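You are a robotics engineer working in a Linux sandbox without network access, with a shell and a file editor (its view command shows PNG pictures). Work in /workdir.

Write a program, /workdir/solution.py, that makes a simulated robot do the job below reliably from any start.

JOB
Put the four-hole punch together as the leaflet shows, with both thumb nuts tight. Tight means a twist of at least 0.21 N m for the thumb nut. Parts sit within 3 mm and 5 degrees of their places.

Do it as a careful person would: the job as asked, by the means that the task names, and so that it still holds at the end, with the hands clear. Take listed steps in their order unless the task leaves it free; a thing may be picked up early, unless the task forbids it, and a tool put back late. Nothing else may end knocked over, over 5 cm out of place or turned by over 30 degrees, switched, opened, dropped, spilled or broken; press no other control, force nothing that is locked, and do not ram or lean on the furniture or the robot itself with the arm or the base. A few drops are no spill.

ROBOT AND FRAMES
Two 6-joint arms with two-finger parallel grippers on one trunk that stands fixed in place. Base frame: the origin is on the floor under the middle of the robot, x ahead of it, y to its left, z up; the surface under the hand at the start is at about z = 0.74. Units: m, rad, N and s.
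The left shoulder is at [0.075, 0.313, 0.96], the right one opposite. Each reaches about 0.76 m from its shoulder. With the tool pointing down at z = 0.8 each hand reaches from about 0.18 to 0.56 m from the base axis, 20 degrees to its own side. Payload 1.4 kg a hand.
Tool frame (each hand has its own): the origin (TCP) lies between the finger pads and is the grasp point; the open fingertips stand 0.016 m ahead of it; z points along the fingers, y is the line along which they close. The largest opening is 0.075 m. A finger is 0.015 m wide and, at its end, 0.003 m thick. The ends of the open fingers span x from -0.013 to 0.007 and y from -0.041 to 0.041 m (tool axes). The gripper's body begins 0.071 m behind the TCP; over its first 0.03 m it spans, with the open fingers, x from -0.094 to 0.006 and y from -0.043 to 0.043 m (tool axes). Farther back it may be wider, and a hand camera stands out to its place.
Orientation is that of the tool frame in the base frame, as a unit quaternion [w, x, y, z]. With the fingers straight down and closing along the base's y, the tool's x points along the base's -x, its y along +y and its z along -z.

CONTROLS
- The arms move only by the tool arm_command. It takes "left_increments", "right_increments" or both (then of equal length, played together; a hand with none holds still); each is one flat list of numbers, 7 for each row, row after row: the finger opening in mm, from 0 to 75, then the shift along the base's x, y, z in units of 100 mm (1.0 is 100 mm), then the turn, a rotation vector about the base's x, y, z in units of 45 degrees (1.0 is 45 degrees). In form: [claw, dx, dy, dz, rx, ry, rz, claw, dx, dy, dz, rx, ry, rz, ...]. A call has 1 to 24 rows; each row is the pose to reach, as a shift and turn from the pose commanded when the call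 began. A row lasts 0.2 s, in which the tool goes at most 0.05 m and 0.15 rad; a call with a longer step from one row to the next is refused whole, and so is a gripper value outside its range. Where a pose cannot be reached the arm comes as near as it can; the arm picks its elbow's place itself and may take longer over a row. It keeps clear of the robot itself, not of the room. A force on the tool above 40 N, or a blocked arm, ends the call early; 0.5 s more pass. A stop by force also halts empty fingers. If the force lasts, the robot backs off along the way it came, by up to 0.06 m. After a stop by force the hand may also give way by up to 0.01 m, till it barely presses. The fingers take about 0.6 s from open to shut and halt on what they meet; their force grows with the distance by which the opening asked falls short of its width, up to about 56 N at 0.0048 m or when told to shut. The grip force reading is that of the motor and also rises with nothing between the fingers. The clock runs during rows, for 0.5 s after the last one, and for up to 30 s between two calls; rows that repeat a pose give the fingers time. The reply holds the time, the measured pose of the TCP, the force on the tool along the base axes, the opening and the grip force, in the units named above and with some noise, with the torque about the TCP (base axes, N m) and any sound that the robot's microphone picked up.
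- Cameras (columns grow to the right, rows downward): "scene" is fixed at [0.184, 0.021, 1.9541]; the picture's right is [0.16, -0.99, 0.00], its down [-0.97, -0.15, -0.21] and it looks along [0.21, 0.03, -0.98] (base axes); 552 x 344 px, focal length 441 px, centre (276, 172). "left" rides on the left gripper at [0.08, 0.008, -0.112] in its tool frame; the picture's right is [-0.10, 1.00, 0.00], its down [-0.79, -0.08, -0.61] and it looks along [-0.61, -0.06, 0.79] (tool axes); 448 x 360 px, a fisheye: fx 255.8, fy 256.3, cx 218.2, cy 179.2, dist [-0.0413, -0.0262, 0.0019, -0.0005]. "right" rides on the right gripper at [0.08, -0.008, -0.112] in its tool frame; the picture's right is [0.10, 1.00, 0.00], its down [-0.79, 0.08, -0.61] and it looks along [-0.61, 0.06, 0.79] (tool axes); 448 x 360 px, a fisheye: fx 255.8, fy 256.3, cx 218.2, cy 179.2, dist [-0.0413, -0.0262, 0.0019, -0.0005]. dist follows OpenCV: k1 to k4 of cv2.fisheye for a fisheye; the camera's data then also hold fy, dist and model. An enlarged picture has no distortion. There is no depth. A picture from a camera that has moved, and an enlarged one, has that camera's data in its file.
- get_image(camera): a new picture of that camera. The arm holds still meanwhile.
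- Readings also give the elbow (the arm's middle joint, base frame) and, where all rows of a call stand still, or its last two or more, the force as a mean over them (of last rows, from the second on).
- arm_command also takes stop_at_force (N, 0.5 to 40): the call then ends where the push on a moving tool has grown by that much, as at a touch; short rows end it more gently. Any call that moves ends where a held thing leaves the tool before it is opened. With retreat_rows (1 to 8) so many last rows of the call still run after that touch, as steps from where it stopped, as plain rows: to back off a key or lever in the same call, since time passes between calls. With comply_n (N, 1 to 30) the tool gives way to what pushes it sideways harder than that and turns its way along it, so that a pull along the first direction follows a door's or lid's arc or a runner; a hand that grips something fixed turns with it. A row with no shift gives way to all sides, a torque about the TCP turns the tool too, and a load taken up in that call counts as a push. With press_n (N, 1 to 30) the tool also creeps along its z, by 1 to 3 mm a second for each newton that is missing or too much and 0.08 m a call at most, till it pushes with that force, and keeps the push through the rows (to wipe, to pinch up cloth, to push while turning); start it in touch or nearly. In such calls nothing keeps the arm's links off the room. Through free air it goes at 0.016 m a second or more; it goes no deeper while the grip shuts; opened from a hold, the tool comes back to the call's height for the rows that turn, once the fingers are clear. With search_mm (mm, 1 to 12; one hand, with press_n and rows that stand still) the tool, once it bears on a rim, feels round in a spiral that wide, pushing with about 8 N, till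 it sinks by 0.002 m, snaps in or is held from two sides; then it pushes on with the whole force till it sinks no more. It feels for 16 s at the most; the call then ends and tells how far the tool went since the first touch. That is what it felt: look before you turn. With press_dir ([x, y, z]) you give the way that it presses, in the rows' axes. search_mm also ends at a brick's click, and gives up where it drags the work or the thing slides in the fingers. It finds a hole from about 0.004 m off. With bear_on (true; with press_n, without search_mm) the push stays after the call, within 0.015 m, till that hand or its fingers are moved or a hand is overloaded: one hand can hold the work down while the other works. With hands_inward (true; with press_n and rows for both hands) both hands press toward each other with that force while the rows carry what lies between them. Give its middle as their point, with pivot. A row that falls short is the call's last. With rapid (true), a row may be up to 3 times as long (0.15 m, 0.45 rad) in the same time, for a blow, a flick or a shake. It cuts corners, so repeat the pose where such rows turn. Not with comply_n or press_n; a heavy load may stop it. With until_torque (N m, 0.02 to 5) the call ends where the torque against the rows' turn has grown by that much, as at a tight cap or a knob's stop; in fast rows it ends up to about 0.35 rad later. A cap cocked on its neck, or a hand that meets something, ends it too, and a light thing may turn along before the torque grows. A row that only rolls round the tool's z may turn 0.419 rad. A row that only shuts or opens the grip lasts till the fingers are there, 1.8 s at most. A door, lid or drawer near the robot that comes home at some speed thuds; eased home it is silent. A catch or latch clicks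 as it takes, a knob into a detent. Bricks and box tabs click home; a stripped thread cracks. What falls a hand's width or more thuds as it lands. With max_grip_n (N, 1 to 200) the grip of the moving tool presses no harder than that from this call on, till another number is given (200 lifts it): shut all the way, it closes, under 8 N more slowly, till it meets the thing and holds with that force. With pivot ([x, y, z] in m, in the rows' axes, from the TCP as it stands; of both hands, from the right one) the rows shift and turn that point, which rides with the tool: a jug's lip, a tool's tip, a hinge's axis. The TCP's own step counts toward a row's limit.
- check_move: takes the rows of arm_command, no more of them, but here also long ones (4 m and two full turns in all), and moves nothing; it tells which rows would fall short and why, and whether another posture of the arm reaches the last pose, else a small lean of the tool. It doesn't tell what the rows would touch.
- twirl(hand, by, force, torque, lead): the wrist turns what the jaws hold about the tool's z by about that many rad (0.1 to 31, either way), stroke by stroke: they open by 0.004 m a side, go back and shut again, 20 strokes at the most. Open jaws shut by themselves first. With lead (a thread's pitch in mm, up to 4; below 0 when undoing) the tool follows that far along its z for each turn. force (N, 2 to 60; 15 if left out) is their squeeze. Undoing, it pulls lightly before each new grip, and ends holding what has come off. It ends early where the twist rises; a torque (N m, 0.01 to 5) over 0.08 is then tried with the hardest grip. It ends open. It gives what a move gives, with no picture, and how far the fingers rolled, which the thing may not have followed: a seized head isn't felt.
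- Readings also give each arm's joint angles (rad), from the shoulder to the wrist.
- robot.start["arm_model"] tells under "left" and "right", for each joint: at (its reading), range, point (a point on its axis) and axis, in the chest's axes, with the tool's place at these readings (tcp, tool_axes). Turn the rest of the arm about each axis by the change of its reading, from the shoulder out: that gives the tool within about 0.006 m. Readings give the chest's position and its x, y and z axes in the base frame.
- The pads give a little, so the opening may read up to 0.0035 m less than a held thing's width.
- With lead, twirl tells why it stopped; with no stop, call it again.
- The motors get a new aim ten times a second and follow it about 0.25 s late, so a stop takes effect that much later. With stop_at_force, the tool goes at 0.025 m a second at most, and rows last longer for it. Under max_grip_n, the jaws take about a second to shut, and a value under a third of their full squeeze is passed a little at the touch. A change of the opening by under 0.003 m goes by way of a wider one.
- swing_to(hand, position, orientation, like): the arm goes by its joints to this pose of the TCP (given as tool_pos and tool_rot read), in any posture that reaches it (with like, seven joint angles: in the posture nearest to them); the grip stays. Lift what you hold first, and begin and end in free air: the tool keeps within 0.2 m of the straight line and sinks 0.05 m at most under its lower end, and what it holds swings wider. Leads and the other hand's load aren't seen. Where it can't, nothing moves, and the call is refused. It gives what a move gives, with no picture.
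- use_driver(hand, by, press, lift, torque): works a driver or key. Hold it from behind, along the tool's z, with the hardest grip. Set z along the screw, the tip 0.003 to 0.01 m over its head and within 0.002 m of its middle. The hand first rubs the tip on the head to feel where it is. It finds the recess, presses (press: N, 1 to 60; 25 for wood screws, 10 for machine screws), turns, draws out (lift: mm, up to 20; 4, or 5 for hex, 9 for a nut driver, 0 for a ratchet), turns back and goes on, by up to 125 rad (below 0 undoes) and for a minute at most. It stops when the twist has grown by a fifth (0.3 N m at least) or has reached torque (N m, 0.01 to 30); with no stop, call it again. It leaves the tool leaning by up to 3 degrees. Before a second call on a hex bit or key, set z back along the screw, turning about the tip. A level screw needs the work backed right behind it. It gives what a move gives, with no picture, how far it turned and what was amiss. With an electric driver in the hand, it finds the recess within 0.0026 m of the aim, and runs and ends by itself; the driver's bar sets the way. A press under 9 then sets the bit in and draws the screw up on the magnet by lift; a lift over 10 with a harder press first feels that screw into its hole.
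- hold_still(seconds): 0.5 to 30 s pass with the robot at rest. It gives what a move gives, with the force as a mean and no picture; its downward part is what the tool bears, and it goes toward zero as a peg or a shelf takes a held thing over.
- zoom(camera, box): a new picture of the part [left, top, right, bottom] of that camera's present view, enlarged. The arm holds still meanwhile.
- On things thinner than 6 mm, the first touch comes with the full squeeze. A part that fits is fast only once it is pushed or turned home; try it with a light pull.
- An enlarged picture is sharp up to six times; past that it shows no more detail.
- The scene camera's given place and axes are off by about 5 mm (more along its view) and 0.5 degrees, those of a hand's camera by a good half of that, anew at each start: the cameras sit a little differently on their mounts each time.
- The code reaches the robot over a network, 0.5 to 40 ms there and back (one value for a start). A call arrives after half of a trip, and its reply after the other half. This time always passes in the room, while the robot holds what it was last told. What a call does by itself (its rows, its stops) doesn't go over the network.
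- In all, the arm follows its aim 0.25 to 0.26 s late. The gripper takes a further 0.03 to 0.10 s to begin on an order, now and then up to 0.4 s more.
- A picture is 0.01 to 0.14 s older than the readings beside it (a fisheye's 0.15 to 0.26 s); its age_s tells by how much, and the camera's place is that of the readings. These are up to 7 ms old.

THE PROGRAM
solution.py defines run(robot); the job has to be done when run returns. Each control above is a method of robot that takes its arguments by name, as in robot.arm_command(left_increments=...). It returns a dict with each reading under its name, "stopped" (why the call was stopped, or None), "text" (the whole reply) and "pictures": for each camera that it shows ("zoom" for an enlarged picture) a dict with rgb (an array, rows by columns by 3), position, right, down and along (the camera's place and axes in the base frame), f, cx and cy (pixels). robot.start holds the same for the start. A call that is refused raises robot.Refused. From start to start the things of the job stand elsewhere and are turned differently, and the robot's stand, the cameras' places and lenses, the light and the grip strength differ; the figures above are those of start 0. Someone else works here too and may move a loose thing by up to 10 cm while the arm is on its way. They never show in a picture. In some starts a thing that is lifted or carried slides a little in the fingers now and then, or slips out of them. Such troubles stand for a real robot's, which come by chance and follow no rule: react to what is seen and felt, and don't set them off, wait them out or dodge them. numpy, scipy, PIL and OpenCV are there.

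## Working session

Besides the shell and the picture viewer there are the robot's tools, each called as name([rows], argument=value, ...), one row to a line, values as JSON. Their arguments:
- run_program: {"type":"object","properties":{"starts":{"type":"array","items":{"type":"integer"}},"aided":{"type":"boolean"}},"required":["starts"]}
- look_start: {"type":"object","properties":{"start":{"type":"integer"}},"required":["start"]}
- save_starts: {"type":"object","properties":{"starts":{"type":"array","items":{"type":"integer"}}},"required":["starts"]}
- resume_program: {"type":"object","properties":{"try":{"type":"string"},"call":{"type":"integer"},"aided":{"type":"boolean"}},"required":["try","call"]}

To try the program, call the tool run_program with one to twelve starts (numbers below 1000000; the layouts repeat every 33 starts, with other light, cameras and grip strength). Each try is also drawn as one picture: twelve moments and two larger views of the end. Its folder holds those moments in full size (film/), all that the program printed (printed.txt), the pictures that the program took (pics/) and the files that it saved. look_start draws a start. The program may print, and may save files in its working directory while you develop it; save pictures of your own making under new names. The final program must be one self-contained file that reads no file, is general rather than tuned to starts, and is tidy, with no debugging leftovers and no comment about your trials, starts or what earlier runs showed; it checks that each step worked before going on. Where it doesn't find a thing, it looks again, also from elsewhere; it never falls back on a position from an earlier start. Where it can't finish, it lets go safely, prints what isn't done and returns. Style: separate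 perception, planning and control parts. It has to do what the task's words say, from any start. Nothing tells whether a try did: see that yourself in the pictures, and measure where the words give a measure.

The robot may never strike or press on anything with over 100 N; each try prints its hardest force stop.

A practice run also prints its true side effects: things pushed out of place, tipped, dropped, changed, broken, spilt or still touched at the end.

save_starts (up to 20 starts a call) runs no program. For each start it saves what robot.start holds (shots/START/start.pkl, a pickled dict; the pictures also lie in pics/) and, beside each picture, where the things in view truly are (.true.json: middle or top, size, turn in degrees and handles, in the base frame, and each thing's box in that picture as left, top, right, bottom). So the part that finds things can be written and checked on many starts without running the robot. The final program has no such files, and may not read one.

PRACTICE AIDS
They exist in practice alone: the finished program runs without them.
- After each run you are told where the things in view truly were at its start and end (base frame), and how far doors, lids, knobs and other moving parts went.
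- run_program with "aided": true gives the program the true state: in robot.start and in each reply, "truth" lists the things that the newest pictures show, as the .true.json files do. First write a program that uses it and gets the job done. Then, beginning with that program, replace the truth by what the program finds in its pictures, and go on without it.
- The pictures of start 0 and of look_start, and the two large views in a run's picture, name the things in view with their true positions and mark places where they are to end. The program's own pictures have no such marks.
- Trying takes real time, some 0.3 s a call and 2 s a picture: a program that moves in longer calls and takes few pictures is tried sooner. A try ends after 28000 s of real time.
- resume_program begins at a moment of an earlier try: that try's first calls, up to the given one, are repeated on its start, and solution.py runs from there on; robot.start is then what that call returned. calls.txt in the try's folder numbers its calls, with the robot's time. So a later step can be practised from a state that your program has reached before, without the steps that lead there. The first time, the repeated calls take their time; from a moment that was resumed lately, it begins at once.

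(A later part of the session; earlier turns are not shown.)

run_program(starts=[1,3,4,5,7,9,2,6,8,11,12,14], aided=true)

```text
start 1: the program ran to its end; ended at 519 s after 419 calls; force stops 0; side effects: none; picture: runs/029_start1/film.png
truly, at the start (base frame, m): punch base middle [0.354, -0.172, 0.773], turned 148.0 degrees; punch die middle [0.256, 0.3, 0.748], turned 76.0 degrees; return spring middle [0.182, 0.227, 0.753], turned 17.0 degrees; punch pin middle [0.243, -0.608, 0.764], turned 157.0 degrees; punch die middle [0.454, 0.368, 0.748], turned -40.0 degrees; return spring middle [0.356, 0.148, 0.753], turned -13.0 degrees; punch pin middle [0.641, -0.49, 0.764], turned -162.0 degrees; punch die middle [0.572, -0.005, 0.748], turned -18.0 degrees; return spring middle [0.642, 0.32, 0.753], turned 117.0 degrees; punch pin middle [0.517, -0.447, 0.764], turned -43.0 degrees; punch die middle [0.413, 0.347, 0.748], turned -123.0 degrees; return spring middle [0.536, 0.14, 0.753], turned -6.0 degrees; punch pin middle [0.565, -0.255, 0.764], turned 174.0 degrees; spacer collar middle [0.398, 0.138, 0.746], turned 1.0 degrees; spacer collar middle [0.414, 0.016, 0.746], turned 59.0 degrees; paper bed middle [0.365, 0.08, 0.749], turned 1.0 degrees
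truly, at the end (base frame, m): punch base middle [0.354, -0.172, 0.773], turned 148.0 degrees; punch die middle [0.256, 0.3, 0.748], turned 76.0 degrees; return spring middle [0.182, 0.227, 0.753], turned 17.0 degrees; punch pin middle [0.243, -0.608, 0.764], turned 157.0 degrees; punch die middle [0.454, 0.368, 0.748], turned -40.0 degrees; return spring middle [0.356, 0.148, 0.753], turned -13.0 degrees; punch pin middle [0.641, -0.49, 0.764], turned -162.0 degrees; punch die middle [0.572, -0.005, 0.748], turned -18.0 degrees; return spring middle [0.642, 0.32, 0.753], turned 117.0 degrees; punch pin middle [0.517, -0.447, 0.764], turned -43.0 degrees; punch die middle [0.413, 0.347, 0.748], turned -123.0 degrees; return spring middle [0.536, 0.14, 0.753], turned -6.0 degrees; punch pin middle [0.565, -0.255, 0.764], turned 174.0 degrees; spacer collar middle [0.398, 0.138, 0.746], turned 1.0 degrees; spacer collar middle [0.414, 0.016, 0.746], turned 59.0 degrees; paper bed middle [0.427, -0.066, 0.762], turned 57.0 degrees

start 3: the program ran to its end; ended at 523 s after 347 calls; force stops 0; side effects: none; picture: runs/029_start3/film.png
truly, at the start (base frame, m): punch base middle [0.418, 0.022, 0.773], turned -91.0 degrees; punch die middle [0.268, 0.283, 0.748], turned -147.0 degrees; return spring middle [0.269, 0.465, 0.753], turned -128.0 degrees; punch pin middle [0.502, -0.118, 0.764], turned -119.0 degrees; punch die middle [0.317, 0.083, 0.748], turned 50.0 degrees; return spring middle [0.274, 0.039, 0.753], turned 124.0 degrees; punch pin middle [0.427, -0.451, 0.764], turned -55.0 degrees; punch die middle [0.665, 0.244, 0.748], turned -163.0 degrees; return spring middle [0.348, 0.342, 0.759], turned 177.0 degrees; punch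 pin middle [0.363, -0.408, 0.77], turned 139.0 degrees; punch die middle [0.488, 0.29, 0.748], turned -36.0 degrees; return spring middle [0.611, 0.238, 0.753], turned -164.0 degrees; punch pin middle [0.53, -0.081, 0.764], turned -113.0 degrees; spacer collar middle [0.522, 0.126, 0.746], turned -121.0 degrees; spacer collar middle [0.346, 0.253, 0.746], turned 35.0 degrees; paper bed middle [0.553, 0.508, 0.749], turned -170.0 degrees
truly, at the end (base frame, m): punch base middle [0.418, 0.022, 0.773], turned -91.0 degrees; punch die middle [0.268, 0.283, 0.748], turned -147.0 degrees; return spring middle [0.269, 0.465, 0.753], turned -128.0 degrees; punch pin middle [0.502, -0.118, 0.764], turned -119.0 degrees; punch die middle [0.317, 0.083, 0.748], turned 50.0 degrees; return spring middle [0.274, 0.039, 0.753], turned 124.0 degrees; punch pin middle [0.427, -0.451, 0.764], turned -55.0 degrees; punch die middle [0.665, 0.244, 0.748], turned -163.0 degrees; return spring middle [0.348, 0.342, 0.759], turned 177.0 degrees; punch pin middle [0.363, -0.408, 0.77], turned 139.0 degrees; punch die middle [0.488, 0.29, 0.748], turned -36.0 degrees; return spring middle [0.611, 0.238, 0.753], turned -164.0 degrees; punch pin middle [0.53, -0.081, 0.764], turned -113.0 degrees; spacer collar middle [0.429, -0.136, 0.774], turned -141.0 degrees; spacer collar middle [0.433, 0.18, 0.774], turned 88.0 degrees; paper bed middle [0.424, 0.021, 0.767], turned -91.0 degrees

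start 4: the program ran to its end; ended at 601 s after 383 calls; force stops 0; side effects: none; picture: runs/029_start4/film.png
truly, at the start (base frame, m): punch base middle [0.463, -0.067, 0.773], turned -90.0 degrees; punch die middle [0.704, 0.31, 0.748], turned 124.0 degrees; return spring middle [0.577, 0.149, 0.753], turned 118.0 degrees; punch pin middle [0.384, -0.18, 0.764], turned -54.0 degrees; punch die middle [0.611, 0.395, 0.748], turned -170.0 degrees; return spring middle [0.444, 0.195, 0.753], turned -154.0 degrees; punch pin middle [0.337, -0.174, 0.764], turned 119.0 degrees; punch die middle [0.486, 0.239, 0.748], turned 167.0 degrees; return spring middle [0.547, 0.212, 0.753], turned 157.0 degrees; punch pin middle [0.309, -0.491, 0.764], turned -56.0 degrees; punch die middle [0.494, 0.441, 0.748], turned -76.0 degrees; return spring middle [0.443, 0.159, 0.753], turned -78.0 degrees; punch pin middle [0.302, -0.212, 0.764], turned 169.0 degrees; spacer collar middle [0.422, 0.347, 0.752], turned 84.0 degrees; spacer collar middle [0.591, 0.042, 0.746], turned -47.0 degrees; paper bed middle [0.36, 0.033, 0.749], turned -91.0 degrees
truly, at the end (base frame, m): punch base middle [0.463, -0.067, 0.773], turned -90.0 degrees; punch die middle [0.704, 0.31, 0.748], turned 124.0 degrees; return spring middle [0.577, 0.149, 0.753], turned 118.0 degrees; punch pin middle [0.384, -0.18, 0.764], turned -54.0 degrees; punch die middle [0.611, 0.395, 0.748], turned -170.0 degrees; return spring middle [0.444, 0.195, 0.753], turned -154.0 degrees; punch pin middle [0.337, -0.174, 0.764], turned 119.0 degrees; punch die middle [0.486, 0.239, 0.748], turned 167.0 degrees; return spring middle [0.547, 0.212, 0.753], turned 157.0 degrees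; punch pin middle [0.309, -0.491, 0.764], turned -56.0 degrees; punch die middle [0.494, 0.441, 0.748], turned -76.0 degrees; return spring middle [0.443, 0.159, 0.753], turned -78.0 degrees; punch pin middle [0.302, -0.212, 0.764], turned 169.0 degrees; spacer collar middle [0.476, 0.092, 0.774], turned 174.0 degrees; spacer collar middle [0.476, -0.225, 0.774], turned -75.0 degrees; paper bed middle [0.469, -0.066, 0.767], turned -90.0 degrees

start 5: the program ran to its end; ended at 515 s after 342 calls; force stops 0; side effects: none; picture: runs/029_start5/film.png
truly, at the start (base frame, m): punch base middle [0.443, 0.049, 0.773], turned -95.0 degrees; punch die middle [0.689, 0.256, 0.748], turned 99.0 degrees; return spring middle [0.524, 0.423, 0.759], turned 30.0 degrees; punch pin middle [0.338, -0.37, 0.764], turned 120.0 degrees; punch die middle [0.278, 0.406, 0.748], turned -179.0 degrees; return spring middle [0.458, 0.342, 0.753], turned 37.0 degrees; punch pin middle [0.629, -0.084, 0.764], turned 145.0 degrees; punch die middle [0.669, 0.086, 0.748], turned 55.0 degrees; return spring middle [0.641, 0.431, 0.753], turned 88.0 degrees; punch pin middle [0.422, -0.487, 0.764], turned -66.0 degrees; punch die middle [0.487, 0.575, 0.748], turned 166.0 degrees; return spring middle [0.325, 0.364, 0.753], turned 171.0 degrees; punch pin middle [0.656, -0.339, 0.764], turned -30.0 degrees; spacer collar middle [0.639, 0.367, 0.746], turned -82.0 degrees; spacer collar middle [0.365, 0.541, 0.746], turned -152.0 degrees; paper bed middle [0.48, 0.288, 0.749], turned 0.0 degrees
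truly, at the end (base frame, m): punch base middle [0.443, 0.049, 0.773], turned -95.0 degrees; punch die middle [0.689, 0.256, 0.748], turned 99.0 degrees; return spring middle [0.524, 0.423, 0.759], turned 30.0 degrees; punch pin middle [0.338, -0.37, 0.764], turned 120.0 degrees; punch die middle [0.278, 0.406, 0.748], turned -179.0 degrees; return spring middle [0.458, 0.342, 0.753], turned 37.0 degrees; punch pin middle [0.629, -0.084, 0.764], turned 145.0 degrees; punch die middle [0.669, 0.086, 0.748], turned 55.0 degrees; return spring middle [0.641, 0.431, 0.753], turned 88.0 degrees; punch die middle [0.487, 0.575, 0.748], turned 166.0 degrees; return spring middle [0.325, 0.364, 0.753], turned 171.0 degrees; punch pin middle [0.656, -0.339, 0.764], turned -30.0 degrees; spacer collar middle [0.441, -0.109, 0.774], turned -129.0 degrees; spacer collar middle [0.471, 0.206, 0.774], turned -68.0 degrees; paper bed middle [0.449, 0.048, 0.767], turned -95.0 degrees; guide bar middle [0.456, 0.049, 0.788], turned 85.0 degrees

start 7: the program ran to its end; ended at 538 s after 353 calls; force stops 0; side effects: none; picture: runs/029_start7/film.png
truly, at the start (base frame, m): punch base middle [0.486, 0.045, 0.773], turned -83.0 degrees; punch die middle [0.595, 0.223, 0.748], turned -70.0 degrees; return spring middle [0.511, 0.542, 0.753], turned 135.0 degrees; punch pin middle [0.762, -0.244, 0.764], turned 107.0 degrees; punch die middle [0.616, 0.051, 0.748], turned -55.0 degrees; return spring middle [0.369, 0.151, 0.753], turned 57.0 degrees; punch pin middle [0.717, -0.323, 0.764], turned -98.0 degrees; punch die middle [0.651, 0.466, 0.748], turned 56.0 degrees; return spring middle [0.388, 0.381, 0.759], turned -149.0 degrees; punch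 pin middle [0.66, -0.336, 0.764], turned -76.0 degrees; punch die middle [0.401, 0.552, 0.748], turned 179.0 degrees; return spring middle [0.503, 0.347, 0.753], turned -125.0 degrees; punch pin middle [0.399, -0.399, 0.77], turned 74.0 degrees; spacer collar middle [0.306, 0.378, 0.746], turned 159.0 degrees; spacer collar middle [0.305, 0.115, 0.746], turned -9.0 degrees; paper bed middle [0.485, 0.287, 0.749], turned 1.0 degrees
truly, at the end (base frame, m): punch base middle [0.486, 0.045, 0.773], turned -83.0 degrees; punch die middle [0.595, 0.223, 0.748], turned -70.0 degrees; return spring middle [0.511, 0.542, 0.753], turned 135.0 degrees; punch pin middle [0.762, -0.244, 0.764], turned 107.0 degrees; punch die middle [0.616, 0.051, 0.748], turned -55.0 degrees; return spring middle [0.369, 0.151, 0.753], turned 57.0 degrees; punch pin middle [0.717, -0.323, 0.764], turned -98.0 degrees; punch die middle [0.651, 0.466, 0.748], turned 56.0 degrees; return spring middle [0.388, 0.381, 0.759], turned -149.0 degrees; punch pin middle [0.66, -0.336, 0.764], turned -76.0 degrees; punch die middle [0.401, 0.552, 0.748], turned 179.0 degrees; return spring middle [0.503, 0.347, 0.753], turned -125.0 degrees; punch pin middle [0.399, -0.399, 0.77], turned 74.0 degrees; spacer collar middle [0.48, 0.203, 0.774], turned -176.0 degrees; spacer collar middle [0.472, -0.148, 0.75], turned 175.0 degrees; paper bed middle [0.492, 0.047, 0.767], turned -83.0 degrees

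start 9: the program ran to its end; ended at 826 s after 473 calls; force stops 0; side effects: none; picture: runs/029_start9/film.png
truly, at the start (base frame, m): punch base middle [0.465, -0.05, 0.773], turned -90.0 degrees; punch die middle [0.574, -0.068, 0.748], turned -13.0 degrees; return spring middle [0.546, -0.003, 0.753], turned -138.0 degrees; punch pin middle [0.683, -0.395, 0.764], turned -168.0 degrees; punch die middle [0.42, 0.416, 0.748], turned -51.0 degrees; return spring middle [0.553, 0.045, 0.753], turned -133.0 degrees; punch pin middle [0.392, -0.153, 0.764], turned 79.0 degrees; punch die middle [0.613, 0.122, 0.748], turned 113.0 degrees; return spring middle [0.523, 0.386, 0.753], turned 119.0 degrees; punch pin middle [0.412, -0.565, 0.764], turned -118.0 degrees; punch die middle [0.69, 0.221, 0.748], turned -143.0 degrees; return spring middle [0.339, 0.332, 0.753], turned 173.0 degrees; punch pin middle [0.446, -0.386, 0.77], turned 173.0 degrees; spacer collar middle [0.466, 0.429, 0.746], turned 75.0 degrees; spacer collar middle [0.293, 0.328, 0.746], turned -51.0 degrees; paper bed middle [0.457, 0.213, 0.749], turned -3.0 degrees
truly, at the end (base frame, m): punch base middle [0.465, -0.05, 0.773], turned -90.0 degrees; punch die middle [0.574, -0.068, 0.748], turned -13.0 degrees; return spring middle [0.546, -0.003, 0.753], turned -138.0 degrees; punch pin middle [0.683, -0.395, 0.764], turned -168.0 degrees; punch die middle [0.42, 0.416, 0.748], turned -51.0 degrees; return spring middle [0.553, 0.045, 0.753], turned -133.0 degrees; punch pin middle [0.392, -0.153, 0.764], turned 79.0 degrees; punch die middle [0.613, 0.122, 0.748], turned 113.0 degrees; return spring middle [0.523, 0.386, 0.753], turned 119.0 degrees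; punch pin middle [0.412, -0.565, 0.764], turned -118.0 degrees; punch die middle [0.69, 0.221, 0.748], turned -143.0 degrees; return spring middle [0.339, 0.332, 0.753], turned 173.0 degrees; punch pin middle [0.446, -0.386, 0.77], turned 173.0 degrees; spacer collar middle [0.478, -0.208, 0.774], turned -4.0 degrees; spacer collar middle [0.478, 0.108, 0.774], turned -10.0 degrees; paper bed middle [0.472, -0.051, 0.767], turned -90.0 degrees

start 2: the program ran to its end; ended at 559 s after 356 calls; force stops 0; side effects: none; picture: runs/029_start2/film.png
truly, at the start (base frame, m): punch base middle [0.448, -0.031, 0.773], turned -89.0 degrees; punch die middle [0.297, 0.164, 0.748], turned 160.0 degrees; return spring middle [0.4, 0.413, 0.753], turned -120.0 degrees; punch pin middle [0.676, -0.468, 0.764], turned 160.0 degrees; punch die middle [0.327, 0.107, 0.748], turned 92.0 degrees; return spring middle [0.368, 0.299, 0.759], turned -149.0 degrees; punch pin middle [0.238, -0.393, 0.764], turned -7.0 degrees; punch die middle [0.251, -0.031, 0.748], turned -80.0 degrees; return spring middle [0.691, 0.322, 0.753], turned 2.0 degrees; punch pin middle [0.538, -0.197, 0.764], turned -102.0 degrees; punch die middle [0.401, 0.342, 0.749], turned -178.0 degrees; return spring middle [0.306, 0.058, 0.753], turned -130.0 degrees; punch pin middle [0.646, -0.368, 0.764], turned -82.0 degrees; spacer collar middle [0.356, 0.421, 0.746], turned -91.0 degrees; spacer collar middle [0.59, 0.238, 0.746], turned 69.0 degrees; paper bed middle [0.575, 0.009, 0.749], turned -84.0 degrees
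truly, at the end (base frame, m): punch base middle [0.448, -0.031, 0.773], turned -89.0 degrees; punch die middle [0.297, 0.164, 0.748], turned 160.0 degrees; return spring middle [0.46, 0.007, 0.784], turned 106.0 degrees; punch die middle [0.327, 0.107, 0.748], turned 92.0 degrees; return spring middle [0.458, 0.088, 0.784], turned 67.0 degrees; punch pin middle [0.461, -0.152, 0.775], turned 118.0 degrees; punch die middle [0.251, -0.031, 0.748], turned -80.0 degrees; punch die middle [0.401, 0.342, 0.749], turned -178.0 degrees; return spring middle [0.458, -0.135, 0.782], turned -174.0 degrees; punch pin middle [0.46, 0.009, 0.784], turned -133.0 degrees; spacer collar middle [0.356, 0.421, 0.746], turned -91.0 degrees; spacer collar middle [0.59, 0.238, 0.746], turned 69.0 degrees; paper bed middle [0.575, 0.009, 0.749], turned -84.0 degrees; guide bar middle [0.46, -0.031, 0.766], turned 91.0 degrees; press bar middle [0.46, -0.03, 0.813], turned 91.0 degrees; thumb nut middle [0.362, -0.385, 0.75], turned -81.0 degrees

start 6: the program ran to its end; ended at 1005 s after 566 calls; force stops 0; side effects: none; picture: runs/029_start6/film.png
truly, at the start (base frame, m): punch base middle [0.454, 0.027, 0.773], turned 81.0 degrees; punch die middle [0.394, 0.427, 0.748], turned -32.0 degrees; return spring middle [0.564, 0.274, 0.753], turned 70.0 degrees; punch pin middle [0.437, -0.548, 0.764], turned -51.0 degrees; punch die middle [0.496, 0.429, 0.748], turned -78.0 degrees; return spring middle [0.23, 0.466, 0.753], turned -111.0 degrees; punch pin middle [0.616, -0.298, 0.764], turned -112.0 degrees; return spring middle [0.554, 0.11, 0.753], turned -176.0 degrees; punch pin middle [0.383, -0.489, 0.77], turned -119.0 degrees; punch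 die middle [0.418, 0.468, 0.748], turned -84.0 degrees; return spring middle [0.206, 0.299, 0.753], turned -108.0 degrees; punch pin middle [0.667, -0.305, 0.764], turned 12.0 degrees; spacer collar middle [0.395, 0.379, 0.746], turned -50.0 degrees; spacer collar middle [0.338, 0.424, 0.746], turned 29.0 degrees; paper bed middle [0.221, 0.003, 0.749], turned -96.0 degrees; guide bar middle [0.389, -0.259, 0.748], turned 6.0 degrees
truly, at the end (base frame, m): punch base middle [0.454, 0.027, 0.773], turned 81.0 degrees; punch die middle [0.394, 0.427, 0.748], turned -32.0 degrees; return spring middle [0.496, 0.059, 0.765], turned 46.0 degrees; punch die middle [0.496, 0.429, 0.748], turned -78.0 degrees; return spring middle [0.459, 0.147, 0.784], turned 52.0 degrees; punch pin middle [0.446, 0.068, 0.774], turned -67.0 degrees; return spring middle [0.374, -0.076, 0.753], turned 38.0 degrees; punch die middle [0.418, 0.468, 0.748], turned -84.0 degrees; return spring middle [0.434, -0.011, 0.784], turned 35.0 degrees; punch pin middle [0.46, 0.148, 0.784], turned -162.0 degrees; spacer collar middle [0.395, 0.379, 0.746], turned -50.0 degrees; spacer collar middle [0.338, 0.424, 0.746], turned 29.0 degrees; paper bed middle [0.221, 0.003, 0.749], turned -96.0 degrees; guide bar middle [0.441, 0.029, 0.766], turned 81.0 degrees; press bar middle [0.442, 0.03, 0.814], turned 81.0 degrees; thumb nut middle [0.351, -0.076, 0.746], turned 95.0 degrees

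start 8: the program ran to its end; ended at 314 s after 292 calls; force stops 0; side effects: none; picture: runs/029_start8/film.png
truly, at the start (base frame, m): punch base middle [0.537, -0.041, 0.773], turned 101.0 degrees; punch die middle [0.401, 0.008, 0.748], turned -18.0 degrees; return spring middle [0.367, -0.041, 0.753], turned 36.0 degrees; punch pin middle [0.69, -0.366, 0.764], turned 124.0 degrees; punch die middle [0.364, 0.11, 0.748], turned -180.0 degrees; return spring middle [0.768, 0.29, 0.753], turned 84.0 degrees; punch pin middle [0.478, -0.516, 0.764], turned -108.0 degrees; punch die middle [0.329, -0.001, 0.748], turned -21.0 degrees; return spring middle [0.403, 0.38, 0.753], turned -179.0 degrees; punch pin middle [0.638, -0.161, 0.764], turned -115.0 degrees; punch die middle [0.324, 0.266, 0.748], turned -8.0 degrees; return spring middle [0.661, 0.296, 0.753], turned -8.0 degrees; punch pin middle [0.734, -0.299, 0.764], turned 15.0 degrees; spacer collar middle [0.427, 0.245, 0.746], turned 2.0 degrees; spacer collar middle [0.491, 0.436, 0.746], turned -162.0 degrees; paper bed middle [0.48, 0.188, 0.749], turned 0.0 degrees
truly, at the end (base frame, m): punch base middle [0.537, -0.041, 0.773], turned 101.0 degrees; punch die middle [0.401, 0.008, 0.748], turned -18.0 degrees; return spring middle [0.593, -0.143, 0.765], turned 118.0 degrees; punch pin middle [0.69, -0.366, 0.764], turned 124.0 degrees; punch die middle [0.364, 0.11, 0.748], turned -180.0 degrees; return spring middle [0.768, 0.29, 0.753], turned 84.0 degrees; punch pin middle [0.478, -0.516, 0.764], turned -108.0 degrees; punch die middle [0.329, -0.001, 0.748], turned -21.0 degrees; return spring middle [0.5, 0.074, 0.785], turned 30.0 degrees; punch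 pin middle [0.638, -0.161, 0.764], turned -115.0 degrees; punch die middle [0.324, 0.266, 0.748], turned -8.0 degrees; return spring middle [0.553, 0.009, 0.765], turned -151.0 degrees; punch pin middle [0.734, -0.299, 0.764], turned 15.0 degrees; spacer collar middle [0.427, 0.245, 0.746], turned 2.0 degrees; spacer collar middle [0.491, 0.436, 0.746], turned -162.0 degrees; paper bed middle [0.48, 0.188, 0.749], turned 0.0 degrees

start 11: the program ran to its end; ended at 333 s after 413 calls; force stops 0; side effects: none; picture: runs/029_start11/film.png
truly, at the start (base frame, m): punch base middle [0.47, -0.155, 0.773], turned -88.0 degrees; punch die middle [0.674, 0.256, 0.748], turned -16.0 degrees; return spring middle [0.324, 0.286, 0.753], turned 72.0 degrees; punch pin middle [0.741, -0.444, 0.764], turned 69.0 degrees; punch die middle [0.373, -0.092, 0.748], turned -56.0 degrees; return spring middle [0.704, 0.154, 0.753], turned -49.0 degrees; punch pin middle [0.356, -0.187, 0.764], turned 139.0 degrees; punch die middle [0.314, 0.021, 0.748], turned -40.0 degrees; punch pin middle [0.669, -0.392, 0.764], turned 16.0 degrees; punch die middle [0.292, -0.051, 0.748], turned -176.0 degrees; return spring middle [0.406, 0.144, 0.753], turned 96.0 degrees; punch pin middle [0.484, -0.613, 0.764], turned -50.0 degrees; spacer collar middle [0.326, 0.151, 0.746], turned 114.0 degrees; spacer collar middle [0.581, 0.323, 0.746], turned 22.0 degrees; paper bed middle [0.48, 0.088, 0.749], turned 0.0 degrees; guide bar middle [0.441, -0.391, 0.748], turned 0.0 degrees
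truly, at the end (base frame, m): punch base middle [0.47, -0.155, 0.773], turned -88.0 degrees; punch die middle [0.674, 0.256, 0.748], turned -16.0 degrees; return spring middle [0.324, 0.286, 0.753], turned 72.0 degrees; punch pin middle [0.741, -0.444, 0.764], turned 69.0 degrees; punch die middle [0.373, -0.092, 0.748], turned -56.0 degrees; return spring middle [0.704, 0.154, 0.753], turned -49.0 degrees; punch pin middle [0.356, -0.187, 0.764], turned 139.0 degrees; punch die middle [0.314, 0.021, 0.748], turned -40.0 degrees; punch pin middle [0.669, -0.392, 0.764], turned 16.0 degrees; punch die middle [0.292, -0.051, 0.748], turned -176.0 degrees; return spring middle [0.406, 0.144, 0.753], turned 96.0 degrees; punch pin middle [0.484, -0.613, 0.764], turned -50.0 degrees; spacer collar middle [0.326, 0.151, 0.746], turned 114.0 degrees; spacer collar middle [0.581, 0.323, 0.746], turned 22.0 degrees; paper bed middle [0.48, 0.088, 0.749], turned 0.0 degrees; guide bar middle [0.483, -0.155, 0.784], turned 92.0 degrees

start 12: the program ran to its end; ended at 387 s after 394 calls; force stops 0; side effects: none; picture: runs/029_start12/film.png
truly, at the start (base frame, m): punch base middle [0.456, -0.001, 0.773], turned -92.0 degrees; punch die middle [0.376, 0.533, 0.748], turned -15.0 degrees; return spring middle [0.369, 0.466, 0.753], turned -47.0 degrees; punch pin middle [0.565, -0.478, 0.764], turned 82.0 degrees; punch die middle [0.435, 0.34, 0.755], turned 21.0 degrees; return spring middle [0.435, 0.391, 0.759], turned -144.0 degrees; punch pin middle [0.311, -0.502, 0.764], turned -170.0 degrees; punch die middle [0.572, 0.466, 0.748], turned -102.0 degrees; return spring middle [0.646, 0.317, 0.753], turned 81.0 degrees; punch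 pin middle [0.606, -0.08, 0.764], turned 92.0 degrees; punch die middle [0.605, 0.139, 0.748], turned 3.0 degrees; return spring middle [0.514, 0.3, 0.753], turned 18.0 degrees; punch pin middle [0.604, -0.028, 0.764], turned -87.0 degrees; spacer collar middle [0.631, 0.078, 0.746], turned 41.0 degrees; spacer collar middle [0.293, 0.419, 0.746], turned 64.0 degrees; paper bed middle [0.529, 0.241, 0.749], turned 1.0 degrees
truly, at the end (base frame, m): punch base middle [0.456, -0.001, 0.773], turned -92.0 degrees; punch die middle [0.376, 0.533, 0.748], turned -15.0 degrees; return spring middle [0.474, 0.117, 0.785], turned -175.0 degrees; punch pin middle [0.565, -0.478, 0.764], turned 82.0 degrees; punch die middle [0.435, 0.34, 0.755], turned 21.0 degrees; return spring middle [0.435, 0.391, 0.759], turned -144.0 degrees; punch pin middle [0.311, -0.502, 0.764], turned -170.0 degrees; punch die middle [0.572, 0.466, 0.748], turned -102.0 degrees; return spring middle [0.467, -0.042, 0.784], turned 37.0 degrees; punch pin middle [0.606, -0.08, 0.764], turned 92.0 degrees; punch die middle [0.605, 0.139, 0.748], turned 3.0 degrees; return spring middle [0.471, 0.038, 0.786], turned -1.0 degrees; punch pin middle [0.604, -0.028, 0.764], turned -87.0 degrees; spacer collar middle [0.631, 0.078, 0.746], turned 41.0 degrees; spacer collar middle [0.293, 0.419, 0.746], turned 64.0 degrees; paper bed middle [0.529, 0.241, 0.749], turned 1.0 degrees

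start 14: the program ran to its end; ended at 361 s after 356 calls; force stops 0; side effects: none; picture: runs/029_start14/film.png
truly, at the start (base frame, m): punch base middle [0.371, 0.055, 0.773], turned -92.0 degrees; punch die middle [0.234, 0.359, 0.748], turned -70.0 degrees; return spring middle [0.454, 0.183, 0.753], turned 2.0 degrees; punch pin middle [0.445, -0.395, 0.77], turned -11.0 degrees; punch die middle [0.512, 0.11, 0.748], turned -169.0 degrees; return spring middle [0.18, 0.438, 0.753], turned -101.0 degrees; punch pin middle [0.511, -0.259, 0.764], turned 116.0 degrees; punch die middle [0.499, 0.22, 0.748], turned -163.0 degrees; return spring middle [0.652, 0.41, 0.753], turned 145.0 degrees; punch pin middle [0.51, -0.034, 0.764], turned 90.0 degrees; punch die middle [0.441, 0.342, 0.748], turned -122.0 degrees; return spring middle [0.23, 0.418, 0.753], turned -71.0 degrees; punch pin middle [0.323, -0.448, 0.764], turned -78.0 degrees; spacer collar middle [0.258, 0.116, 0.746], turned 17.0 degrees; spacer collar middle [0.362, 0.494, 0.746], turned -66.0 degrees; paper bed middle [0.38, 0.288, 0.749], turned 0.0 degrees
truly, at the end (base frame, m): punch base middle [0.371, 0.055, 0.773], turned -92.0 degrees; punch die middle [0.234, 0.359, 0.748], turned -70.0 degrees; return spring middle [0.389, 0.08, 0.781], turned 14.0 degrees; punch pin middle [0.445, -0.395, 0.77], turned -11.0 degrees; punch die middle [0.512, 0.11, 0.748], turned -169.0 degrees; return spring middle [0.18, 0.438, 0.753], turned -101.0 degrees; punch pin middle [0.511, -0.259, 0.764], turned 116.0 degrees; punch die middle [0.499, 0.22, 0.748], turned -163.0 degrees; return spring middle [0.383, 0.013, 0.786], turned 88.0 degrees; punch pin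 middle [0.51, -0.034, 0.764], turned 90.0 degrees; punch die middle [0.441, 0.342, 0.748], turned -122.0 degrees; return spring middle [0.46, 0.156, 0.747], turned -86.0 degrees; punch pin middle [0.323, -0.448, 0.764], turned -78.0 degrees; spacer collar middle [0.258, 0.116, 0.746], turned 17.0 degrees; spacer collar middle [0.362, 0.494, 0.746], turned -66.0 degrees; paper bed middle [0.38, 0.288, 0.749], turned 0.0 degrees
```

```bash
cd /workdir; for s in 1 3 4 5 7 9 2 6 8 11 12 14; do echo "== $s $(stat -c '%y' runs/029_start$s/solution.py | cut -c12-19) $(stat -c '%y' runs/029_start$s/log.txt | cut -c12-19) $(tail -1 runs/029_start$s/log.txt)"; grep -E "SETB|FAILED|found|lost" runs/029_start$s/log.txt | cut -c1-5,16-130 | sed 's/the commanded pose.*//' | uniq -f1 -c | head -8; done
```

```text
== 1 22:52:43 23:09:46   519   44  419 peak 199
      1   224 SETBACK the paper bed doesn't go into its seat
      1   246 SETBACK the paper bed has gone from its place
      1   281 found paper bed [411.5 -70.5 749.3] tilt 0
      1   288 SETBACK the paper bed has gone from its place
      1   321 found paper bed [411.7 -70.5 749.3] tilt 0
      1   329 SETBACK the paper bed has gone from its place
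      1   362 found paper bed [411.7 -70.5 749.3] tilt 0
      1   488 SETBACK the paper bed doesn't go into its seat
== 3 22:52:11 23:10:27   523   31  347 peak 204
== 4 22:52:47 23:12:47   600   33  383 peak 205
      1   111 SETBACK the right arm was stopped: stopped in row 8 (right hand): the held thing left the tool; 
      1   111  lost at [360.3 -60.7 837.8] from [361.1  38.4 754.1] opening 0.0001
== 5 22:52:46 23:11:09   515   33  342 peak 204
== 7 22:52:11 23:12:02   538   36  353 peak 207
== 9 22:51:41 23:14:09   825   40  473 peak 209
      1   422 SETBACK the thumb nut doesn't take on its thread
      1   443 SETBACK the thumb nut lies differently
== 2 22:51:41 23:12:36   559   37  356 peak 204
== 6 22:52:10 23:27:13  1005   39  566 peak 207
      2   343 SETBACK the spring doesn't go into its seat
      1   886 SETBACK the handle bar doesn't go into its seat
== 8 22:52:16 23:04:45   314   34  292 peak 208
      1   244 SETBACK no spring can be reached
      1   314 FAILED no spring can be reached
== 11 22:51:40 23:04:45   333   40  413 peak 207
      1   118 SETBACK the right arm was stopped: stopped in row 1 (right hand): the held thing left the tool; 
      1   118  lost at [ 485.8 -154.7  806.3] from [ 440.5 -392.7  746.8] opening 0.0
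      1   128 SETBACK the guide bar has gone from its place
      1   159 found guide bar [ 229.  -793.6  748. ] tilt 0
      1   170 SETBACK the guide bar has gone from its place
      1   203 found guide bar [ 228.7 -792.2  748. ] tilt 0
      1   213 SETBACK the guide bar has gone from its place
      1   246 found guide bar [ 229.3 -788.3  748. ] tilt 0
== 12 22:51:40 23:05:59   387   47  394 peak 220
      1   209 SETBACK the spring has gone from its place
      1   320 SETBACK no spring can be reached
      1   387 FAILED no spring can be reached
== 14 22:52:45 23:06:40   361   38  356 peak 209
      1   212 SETBACK the spring has gone from its place
      1   244 found spring [460.5 155.5 745.9] tilt 89
      1   297 SETBACK no spring can be reached
      1   361 FAILED no spring can be reached
```

```bash
cd /workdir && sed -n '/PICK thumb/,$p' runs/029_start3/log.txt | grep -vE "ref |reply" | cut -c1-5,16-200 | sed 's/moment/M/;s/force/F/' | awk 'NR<22 || NR>42'
```

```text
  325 PICK thumb nut right [ 335.7 -162.8  746.9] tilt 0 cost 0.8 pitch 0 final True
  330  close 989 c0.89 e0.75 [0. 0. 0. 0.]
  330  fit 0.84 [-2.3 -0.2  0.   0.4  0.4 -0.7]
  330  delta [-2.4  2.5 -0.   0.7  0.8 -1.8] no truth
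  337  closed 0.0251 58.5 miss [-0.8 -2.1 -0.4  1.4 -0.3  0.1]
  344  held [-1.  -0.  13.4] [  0.3 -19.6   0.   -1.9   0.2   1.3] 0.81 no truth
  348   nut settled open 25.1 grip 58.3 M [-0.03, 0.03, 0.01] F [0.7, 1.5, -0.4] lag [-0.4 -3.   0.5 -3.2 -0.   1.7] Mz 0.08 tcp [ 1.2 -1.5 37.2] yaw -32.5
  350   nut landed open 25.1 grip 58.4 M [0.05, 0.04, -0.03] F [-0.8, 0.1, 1.7] lag [ 0.   4.3  5.8 -9.   6.5 -0.3] Mz 0.08 tcp [-1.6 -3.2 24.4] yaw -32.4
  358   nut turned 18 open 25.0 grip 58.0 M [-0.08, -0.15, 0.03] F [1.3, 0.7, -0.4] lag [  3.5 -13.1   8.9   4.4 -17.   -7.8] Mz -0.38 tcp [-2.3  2.8 21.6] yaw 87.8
  359   nut pulled open 25.0 grip 57.4 M [-0.07, -0.1, 0.02] F [0.8, 0.0, -2.6] lag [  4.3  -5.  -14.2  25.4   4.3   2.9] Mz 0.22 tcp [-2.9  3.8 21.9] yaw 88.1
  368   nut seen 0.60 [ -5.2 -61.1   0.3  -0.5   0.    6.4]
  374   nut stroke open 26.8 grip 14.5 M [-0.01, 0.08, 0.07] F [3.5, 1.9, 0.3] lag [-5.9 -7.8 -1.   4.  -7.2 -1.2] Mz -0.05 tcp [-1.9  5.8 22.2] yaw 88.2
  381   nut seen 0.49 [  3.1 -68.6   0.9  -0.3  -0.4   4.6]
  387   nut stroke open 27.5 grip 10.1 M [-0.08, 0.05, 0.09] F [3.6, 1.9, 1.0] lag [ -3.3 -11.4   6.8  -4.5 -12.   -5.1] Mz -0.29 tcp [-4.3  5.8 17.9] yaw 88.3
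  395   nut seen 0.46 [  9.2 -61.7   1.2  -0.3  -0.4   2.2]
  401   nut stroke open 25.4 grip 11.9 M [0.06, 0.0, 0.08] F [-2.5, 0.5, 0.1] lag [ -1.6 -12.6   4.3  -2.   -4.8  -2.6] Mz -0.23 tcp [-4.1  3.9 15. ] yaw 88.1
  408   nut seen 0.46 [ 22.3 -51.3   1.6  -0.3  -0.4   0.6]
  414   nut stroke open 25.8 grip 9.1 M [-0.01, 0.16, 0.08] F [4.7, 1.7, 0.0] lag [-4.2 -6.3  3.7 -4.1 -6.5 -5.6] Mz -0.17 tcp [-4.5  5.1 16.4] yaw 88.4
  422   nut seen 0.48 [ 28.4 -58.6   2.   -0.3  -0.4  -1. ]
  428   nut stroke open 26.9 grip 14.6 M [0.02, -0.02, 0.05] F [-0.4, 0.7, -0.4] lag [ -5.4  -7.9  -4.3   9.5 -12.5  -2.9] Mz -0.01 tcp [-4.9  6.5 14. ] yaw 88.3
  436   nut seen 0.52 [ 26.1 -58.5   2.1  -0.4  -0.4  -2.4]
  523   nut seen 0.25 [ 35.3 -13.    1.   -0.3  -0.6  -0.8]
  523  done 0.43 [-4.  24.2 -0.  -0.5 -4.4  0. ] [0. 0.] no truth
  523 CHECKPOINT thumb_nut call 347
  523 peak 204
```

```bash
cd /workdir; ls; wc -l src/*.py; ls runs | tail -15
```

```text
build.py
dev
exp
pics
runs
shots
solution.py
src
start0
   190 src/a_geometry.py
   274 src/b_shapes.py
   307 src/c_vision.py
   154 src/d_calib.py
   389 src/e_scene.py
    62 src/e_vclose.py
   281 src/f_plan.py
   215 src/g_arm.py
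   102 src/h_scene.py
   316 src/i_handling.py
   101 src/j_nuts.py
    71 src/y_job.py
  2462 total
025_start7
026_start7
028_start7
029_start1
029_start11
029_start12
029_start14
029_start2
029_start3
029_start4
029_start5
029_start6
029_start7
029_start8
029_start9
```

```bash
cd /workdir; cat src/j_nuts.py; cat exp/e8.py
```

```text
from i_handling import *  #DBG


class Screwing(Fitting):
    """Starts a thumb nut on its stud, runs it down stroke by stroke, and tightens it."""

    LEAD = 1.25 * MM
    WIDE = NUT.width + 16 * MM
    LIGHT_GRIP = 15

    def stroke(self, tool):
        """The poses that a tool pose takes on the widest stroke about the stud, a quarter radian apart."""
        point = self.seat[:3, 3]
        first, last = widest_stroke(self.arm.model, self.handling.relief, tool, point, self.WIDE)
        angles = np.linspace(first, last, 2 + int((first - last) / 0.25))
        return raised(spun(tool, point, angles), (angles - first) / (2 * np.pi) * self.LEAD)

    def arrive(self):
        tool = self.stroke(self.handling.tool_for(Station(self.seat)))[0]
        self.handling.bring(raised(tool, self.clear + 20 * MM))

    def note(self, text):  #DBG
        a = self.arm; lag = a.kinematics.backward(a.aim) - a.kinematics.backward(a.read)  #DBG
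        w = np.linalg.solve(a.kinematics.jacobian(a.kinematics.backward(a.read)), lag * a.STIFFNESS)  #DBG
        log('  nut', text, 'open %.1f' % (a.opening * 1e3), 'grip', a.reading('gripper_force'), 'moment', a.reading('moment'), 'force', a.reading('wrist_force'), 'lag', lag * 1e3, 'Mz %.2f' % w[2], 'tcp', (a.tool[:3, 3] - self.seat[:3, 3]) * 1e3, 'yaw %.1f' % np.degrees(yaw_of(a.tool)))  #DBG

    def look_at_nut(self):
        """How far the nut is above its seat; None if it isn't on the stud."""
        shot = self.look_at_bar(self.seat[:3, 3] + 10 * MM * UP, 0.12, 2.5 * MM, [])
        if not shot:
            return None
        views, others = shot.views(), self.punch + [self.bar]
        twists = grid(*[[0]] * 5, np.arange(-1, 14) * MM)
        scores = edge_scores(views, NUT.shape, self.seat, twists, MM, others)
        fit = refine(views, NUT.shape, twisted(self.seat, twists[scores.argmax()]),
                     [0.03] * 3 + [0.0004, 0.0004, 0.005], 1.5 * MM, others)
        show('nut', views, [Thing(NUT, fit.place)], '%.2f' % fit.share)  #DBG
        log('  nut seen %.2f' % fit.share, twist_between(self.seat, fit.place) * 1e3)  #DBG
        return fit.place[2, 3] - self.seat[2, 3] if fit.share > 0.5 else None

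    def start_thread(self):
        """Set the nut on the stud and turn it until a light pull no longer lifts it."""
        arm, depth = self.arm, self.step.depth
        for attempt in range(3):
            self.line_up()
            tools = raised(self.stroke(self.tool()), depth - 3 * MM)
            arm.follow(raised(tools[:1], 9 * MM), settle=True)
            self.note('settled')  #DBG
            arm.land(tools[0], 0.02, 1.5)
            self.note('landed')  #DBG
            if attempt:
                arm.feel(raised(tools[0], 3 * MM), self.seat[:3, 3], 3 * MM, 3.0, 1.2, rows=23)
                self.note('felt')  #DBG
            arm.trace(np.concatenate([line(a, b)[[4, 9]] for a, b in zip(tools, tools[1:])]), -2.0 * UP)
            self.note('turned %d' % len(tools))  #DBG
            before = arm.tool
            arm.land(raised(before, 6 * MM), 0.02)
            self.note('pulled')  #DBG
            if arm.tool[2, 3] - before[2, 3] < 3 * MM:
                arm.land(before)
                return
            arm.rise(20 * MM)
            arm.follow(raised(tools[::-1], 23 * MM))
        raise Setback("the thumb nut doesn't take on its thread")

    def turn_back(self, tools):
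        """Let the nut go, and grip it lightly at the start of a stroke."""
        arm = self.arm
        arm.release(self.WIDE)
        now = np.linalg.norm(twist_between(arm.goal, tools), axis=1).argmin()
        arm.play(arm.aims(np.concatenate([tools[now::-1], tools[:1]])), tools[0], rapid=True)
        arm.pause()  #DBG
        self.look_at_nut()  #DBG
        arm.set_grip(0, max_grip_n=self.LIGHT_GRIP)

    def run_down(self, tools):
        """Turn through a stroke; False if the twist rose on the way."""
        try:
            self.arm.play(self.arm.aims(tools[1:]), tools[-1], rapid=True, until_torque=0.2)
        except Stopped:
            self.note('stopped')  #DBG
            return False
        self.note('stroke')  #DBG
        return True

    def fit(self):
        arm = self.arm
        self.arrive()
        self.start_thread()
        tools = self.stroke(raised(self.tool(), 2 * MM))
        stops = 0
        for count in range(int(75 / (0.24 * len(tools)))):
            self.turn_back(tools)
            stops += not self.run_down(tools)
            if stops >= 2: break
        self.turn_back(tools); arm.set_grip(0, max_grip_n=arm.FULL_GRIP); self.note('gripped')
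        start = arm.goal
        for k in range(1, DBG['twist'] + 1):
            t = spun(start, self.seat[:3, 3], -0.025 * k); arm.play([arm.aims(t)] * 2, t); self.note('slow %d' % k)
        self.handling.let_go()
        self.look_at_nut()
def run(robot):
    robot, scene = begin(robot); s = which_start(robot); log('start', s)
    DBG['twist'] = {1: 4, 3: 8, 4: 12, 5: 16, 7: 6, 9: 24}.get(s, 0)
    steps = [STEPS[1], STEPS[2], STEPS[3], replace(STEPS[4], spots=STUDS[s % 2:][:1])] if DBG['twist'] else [replace(STEPS[3], level=0.016, depth=0.049)] + list(STEPS[5:])
    scene.survey(); checkpoint('survey', scene); job = Job(scene)
    try:
        for step in steps: job.carry_out(step); checkpoint(step.kind.name.replace(' ', '_'), scene)
    except (Unfinished, Setback) as e: log('FAILED', e)
    log('peak', peak())
```

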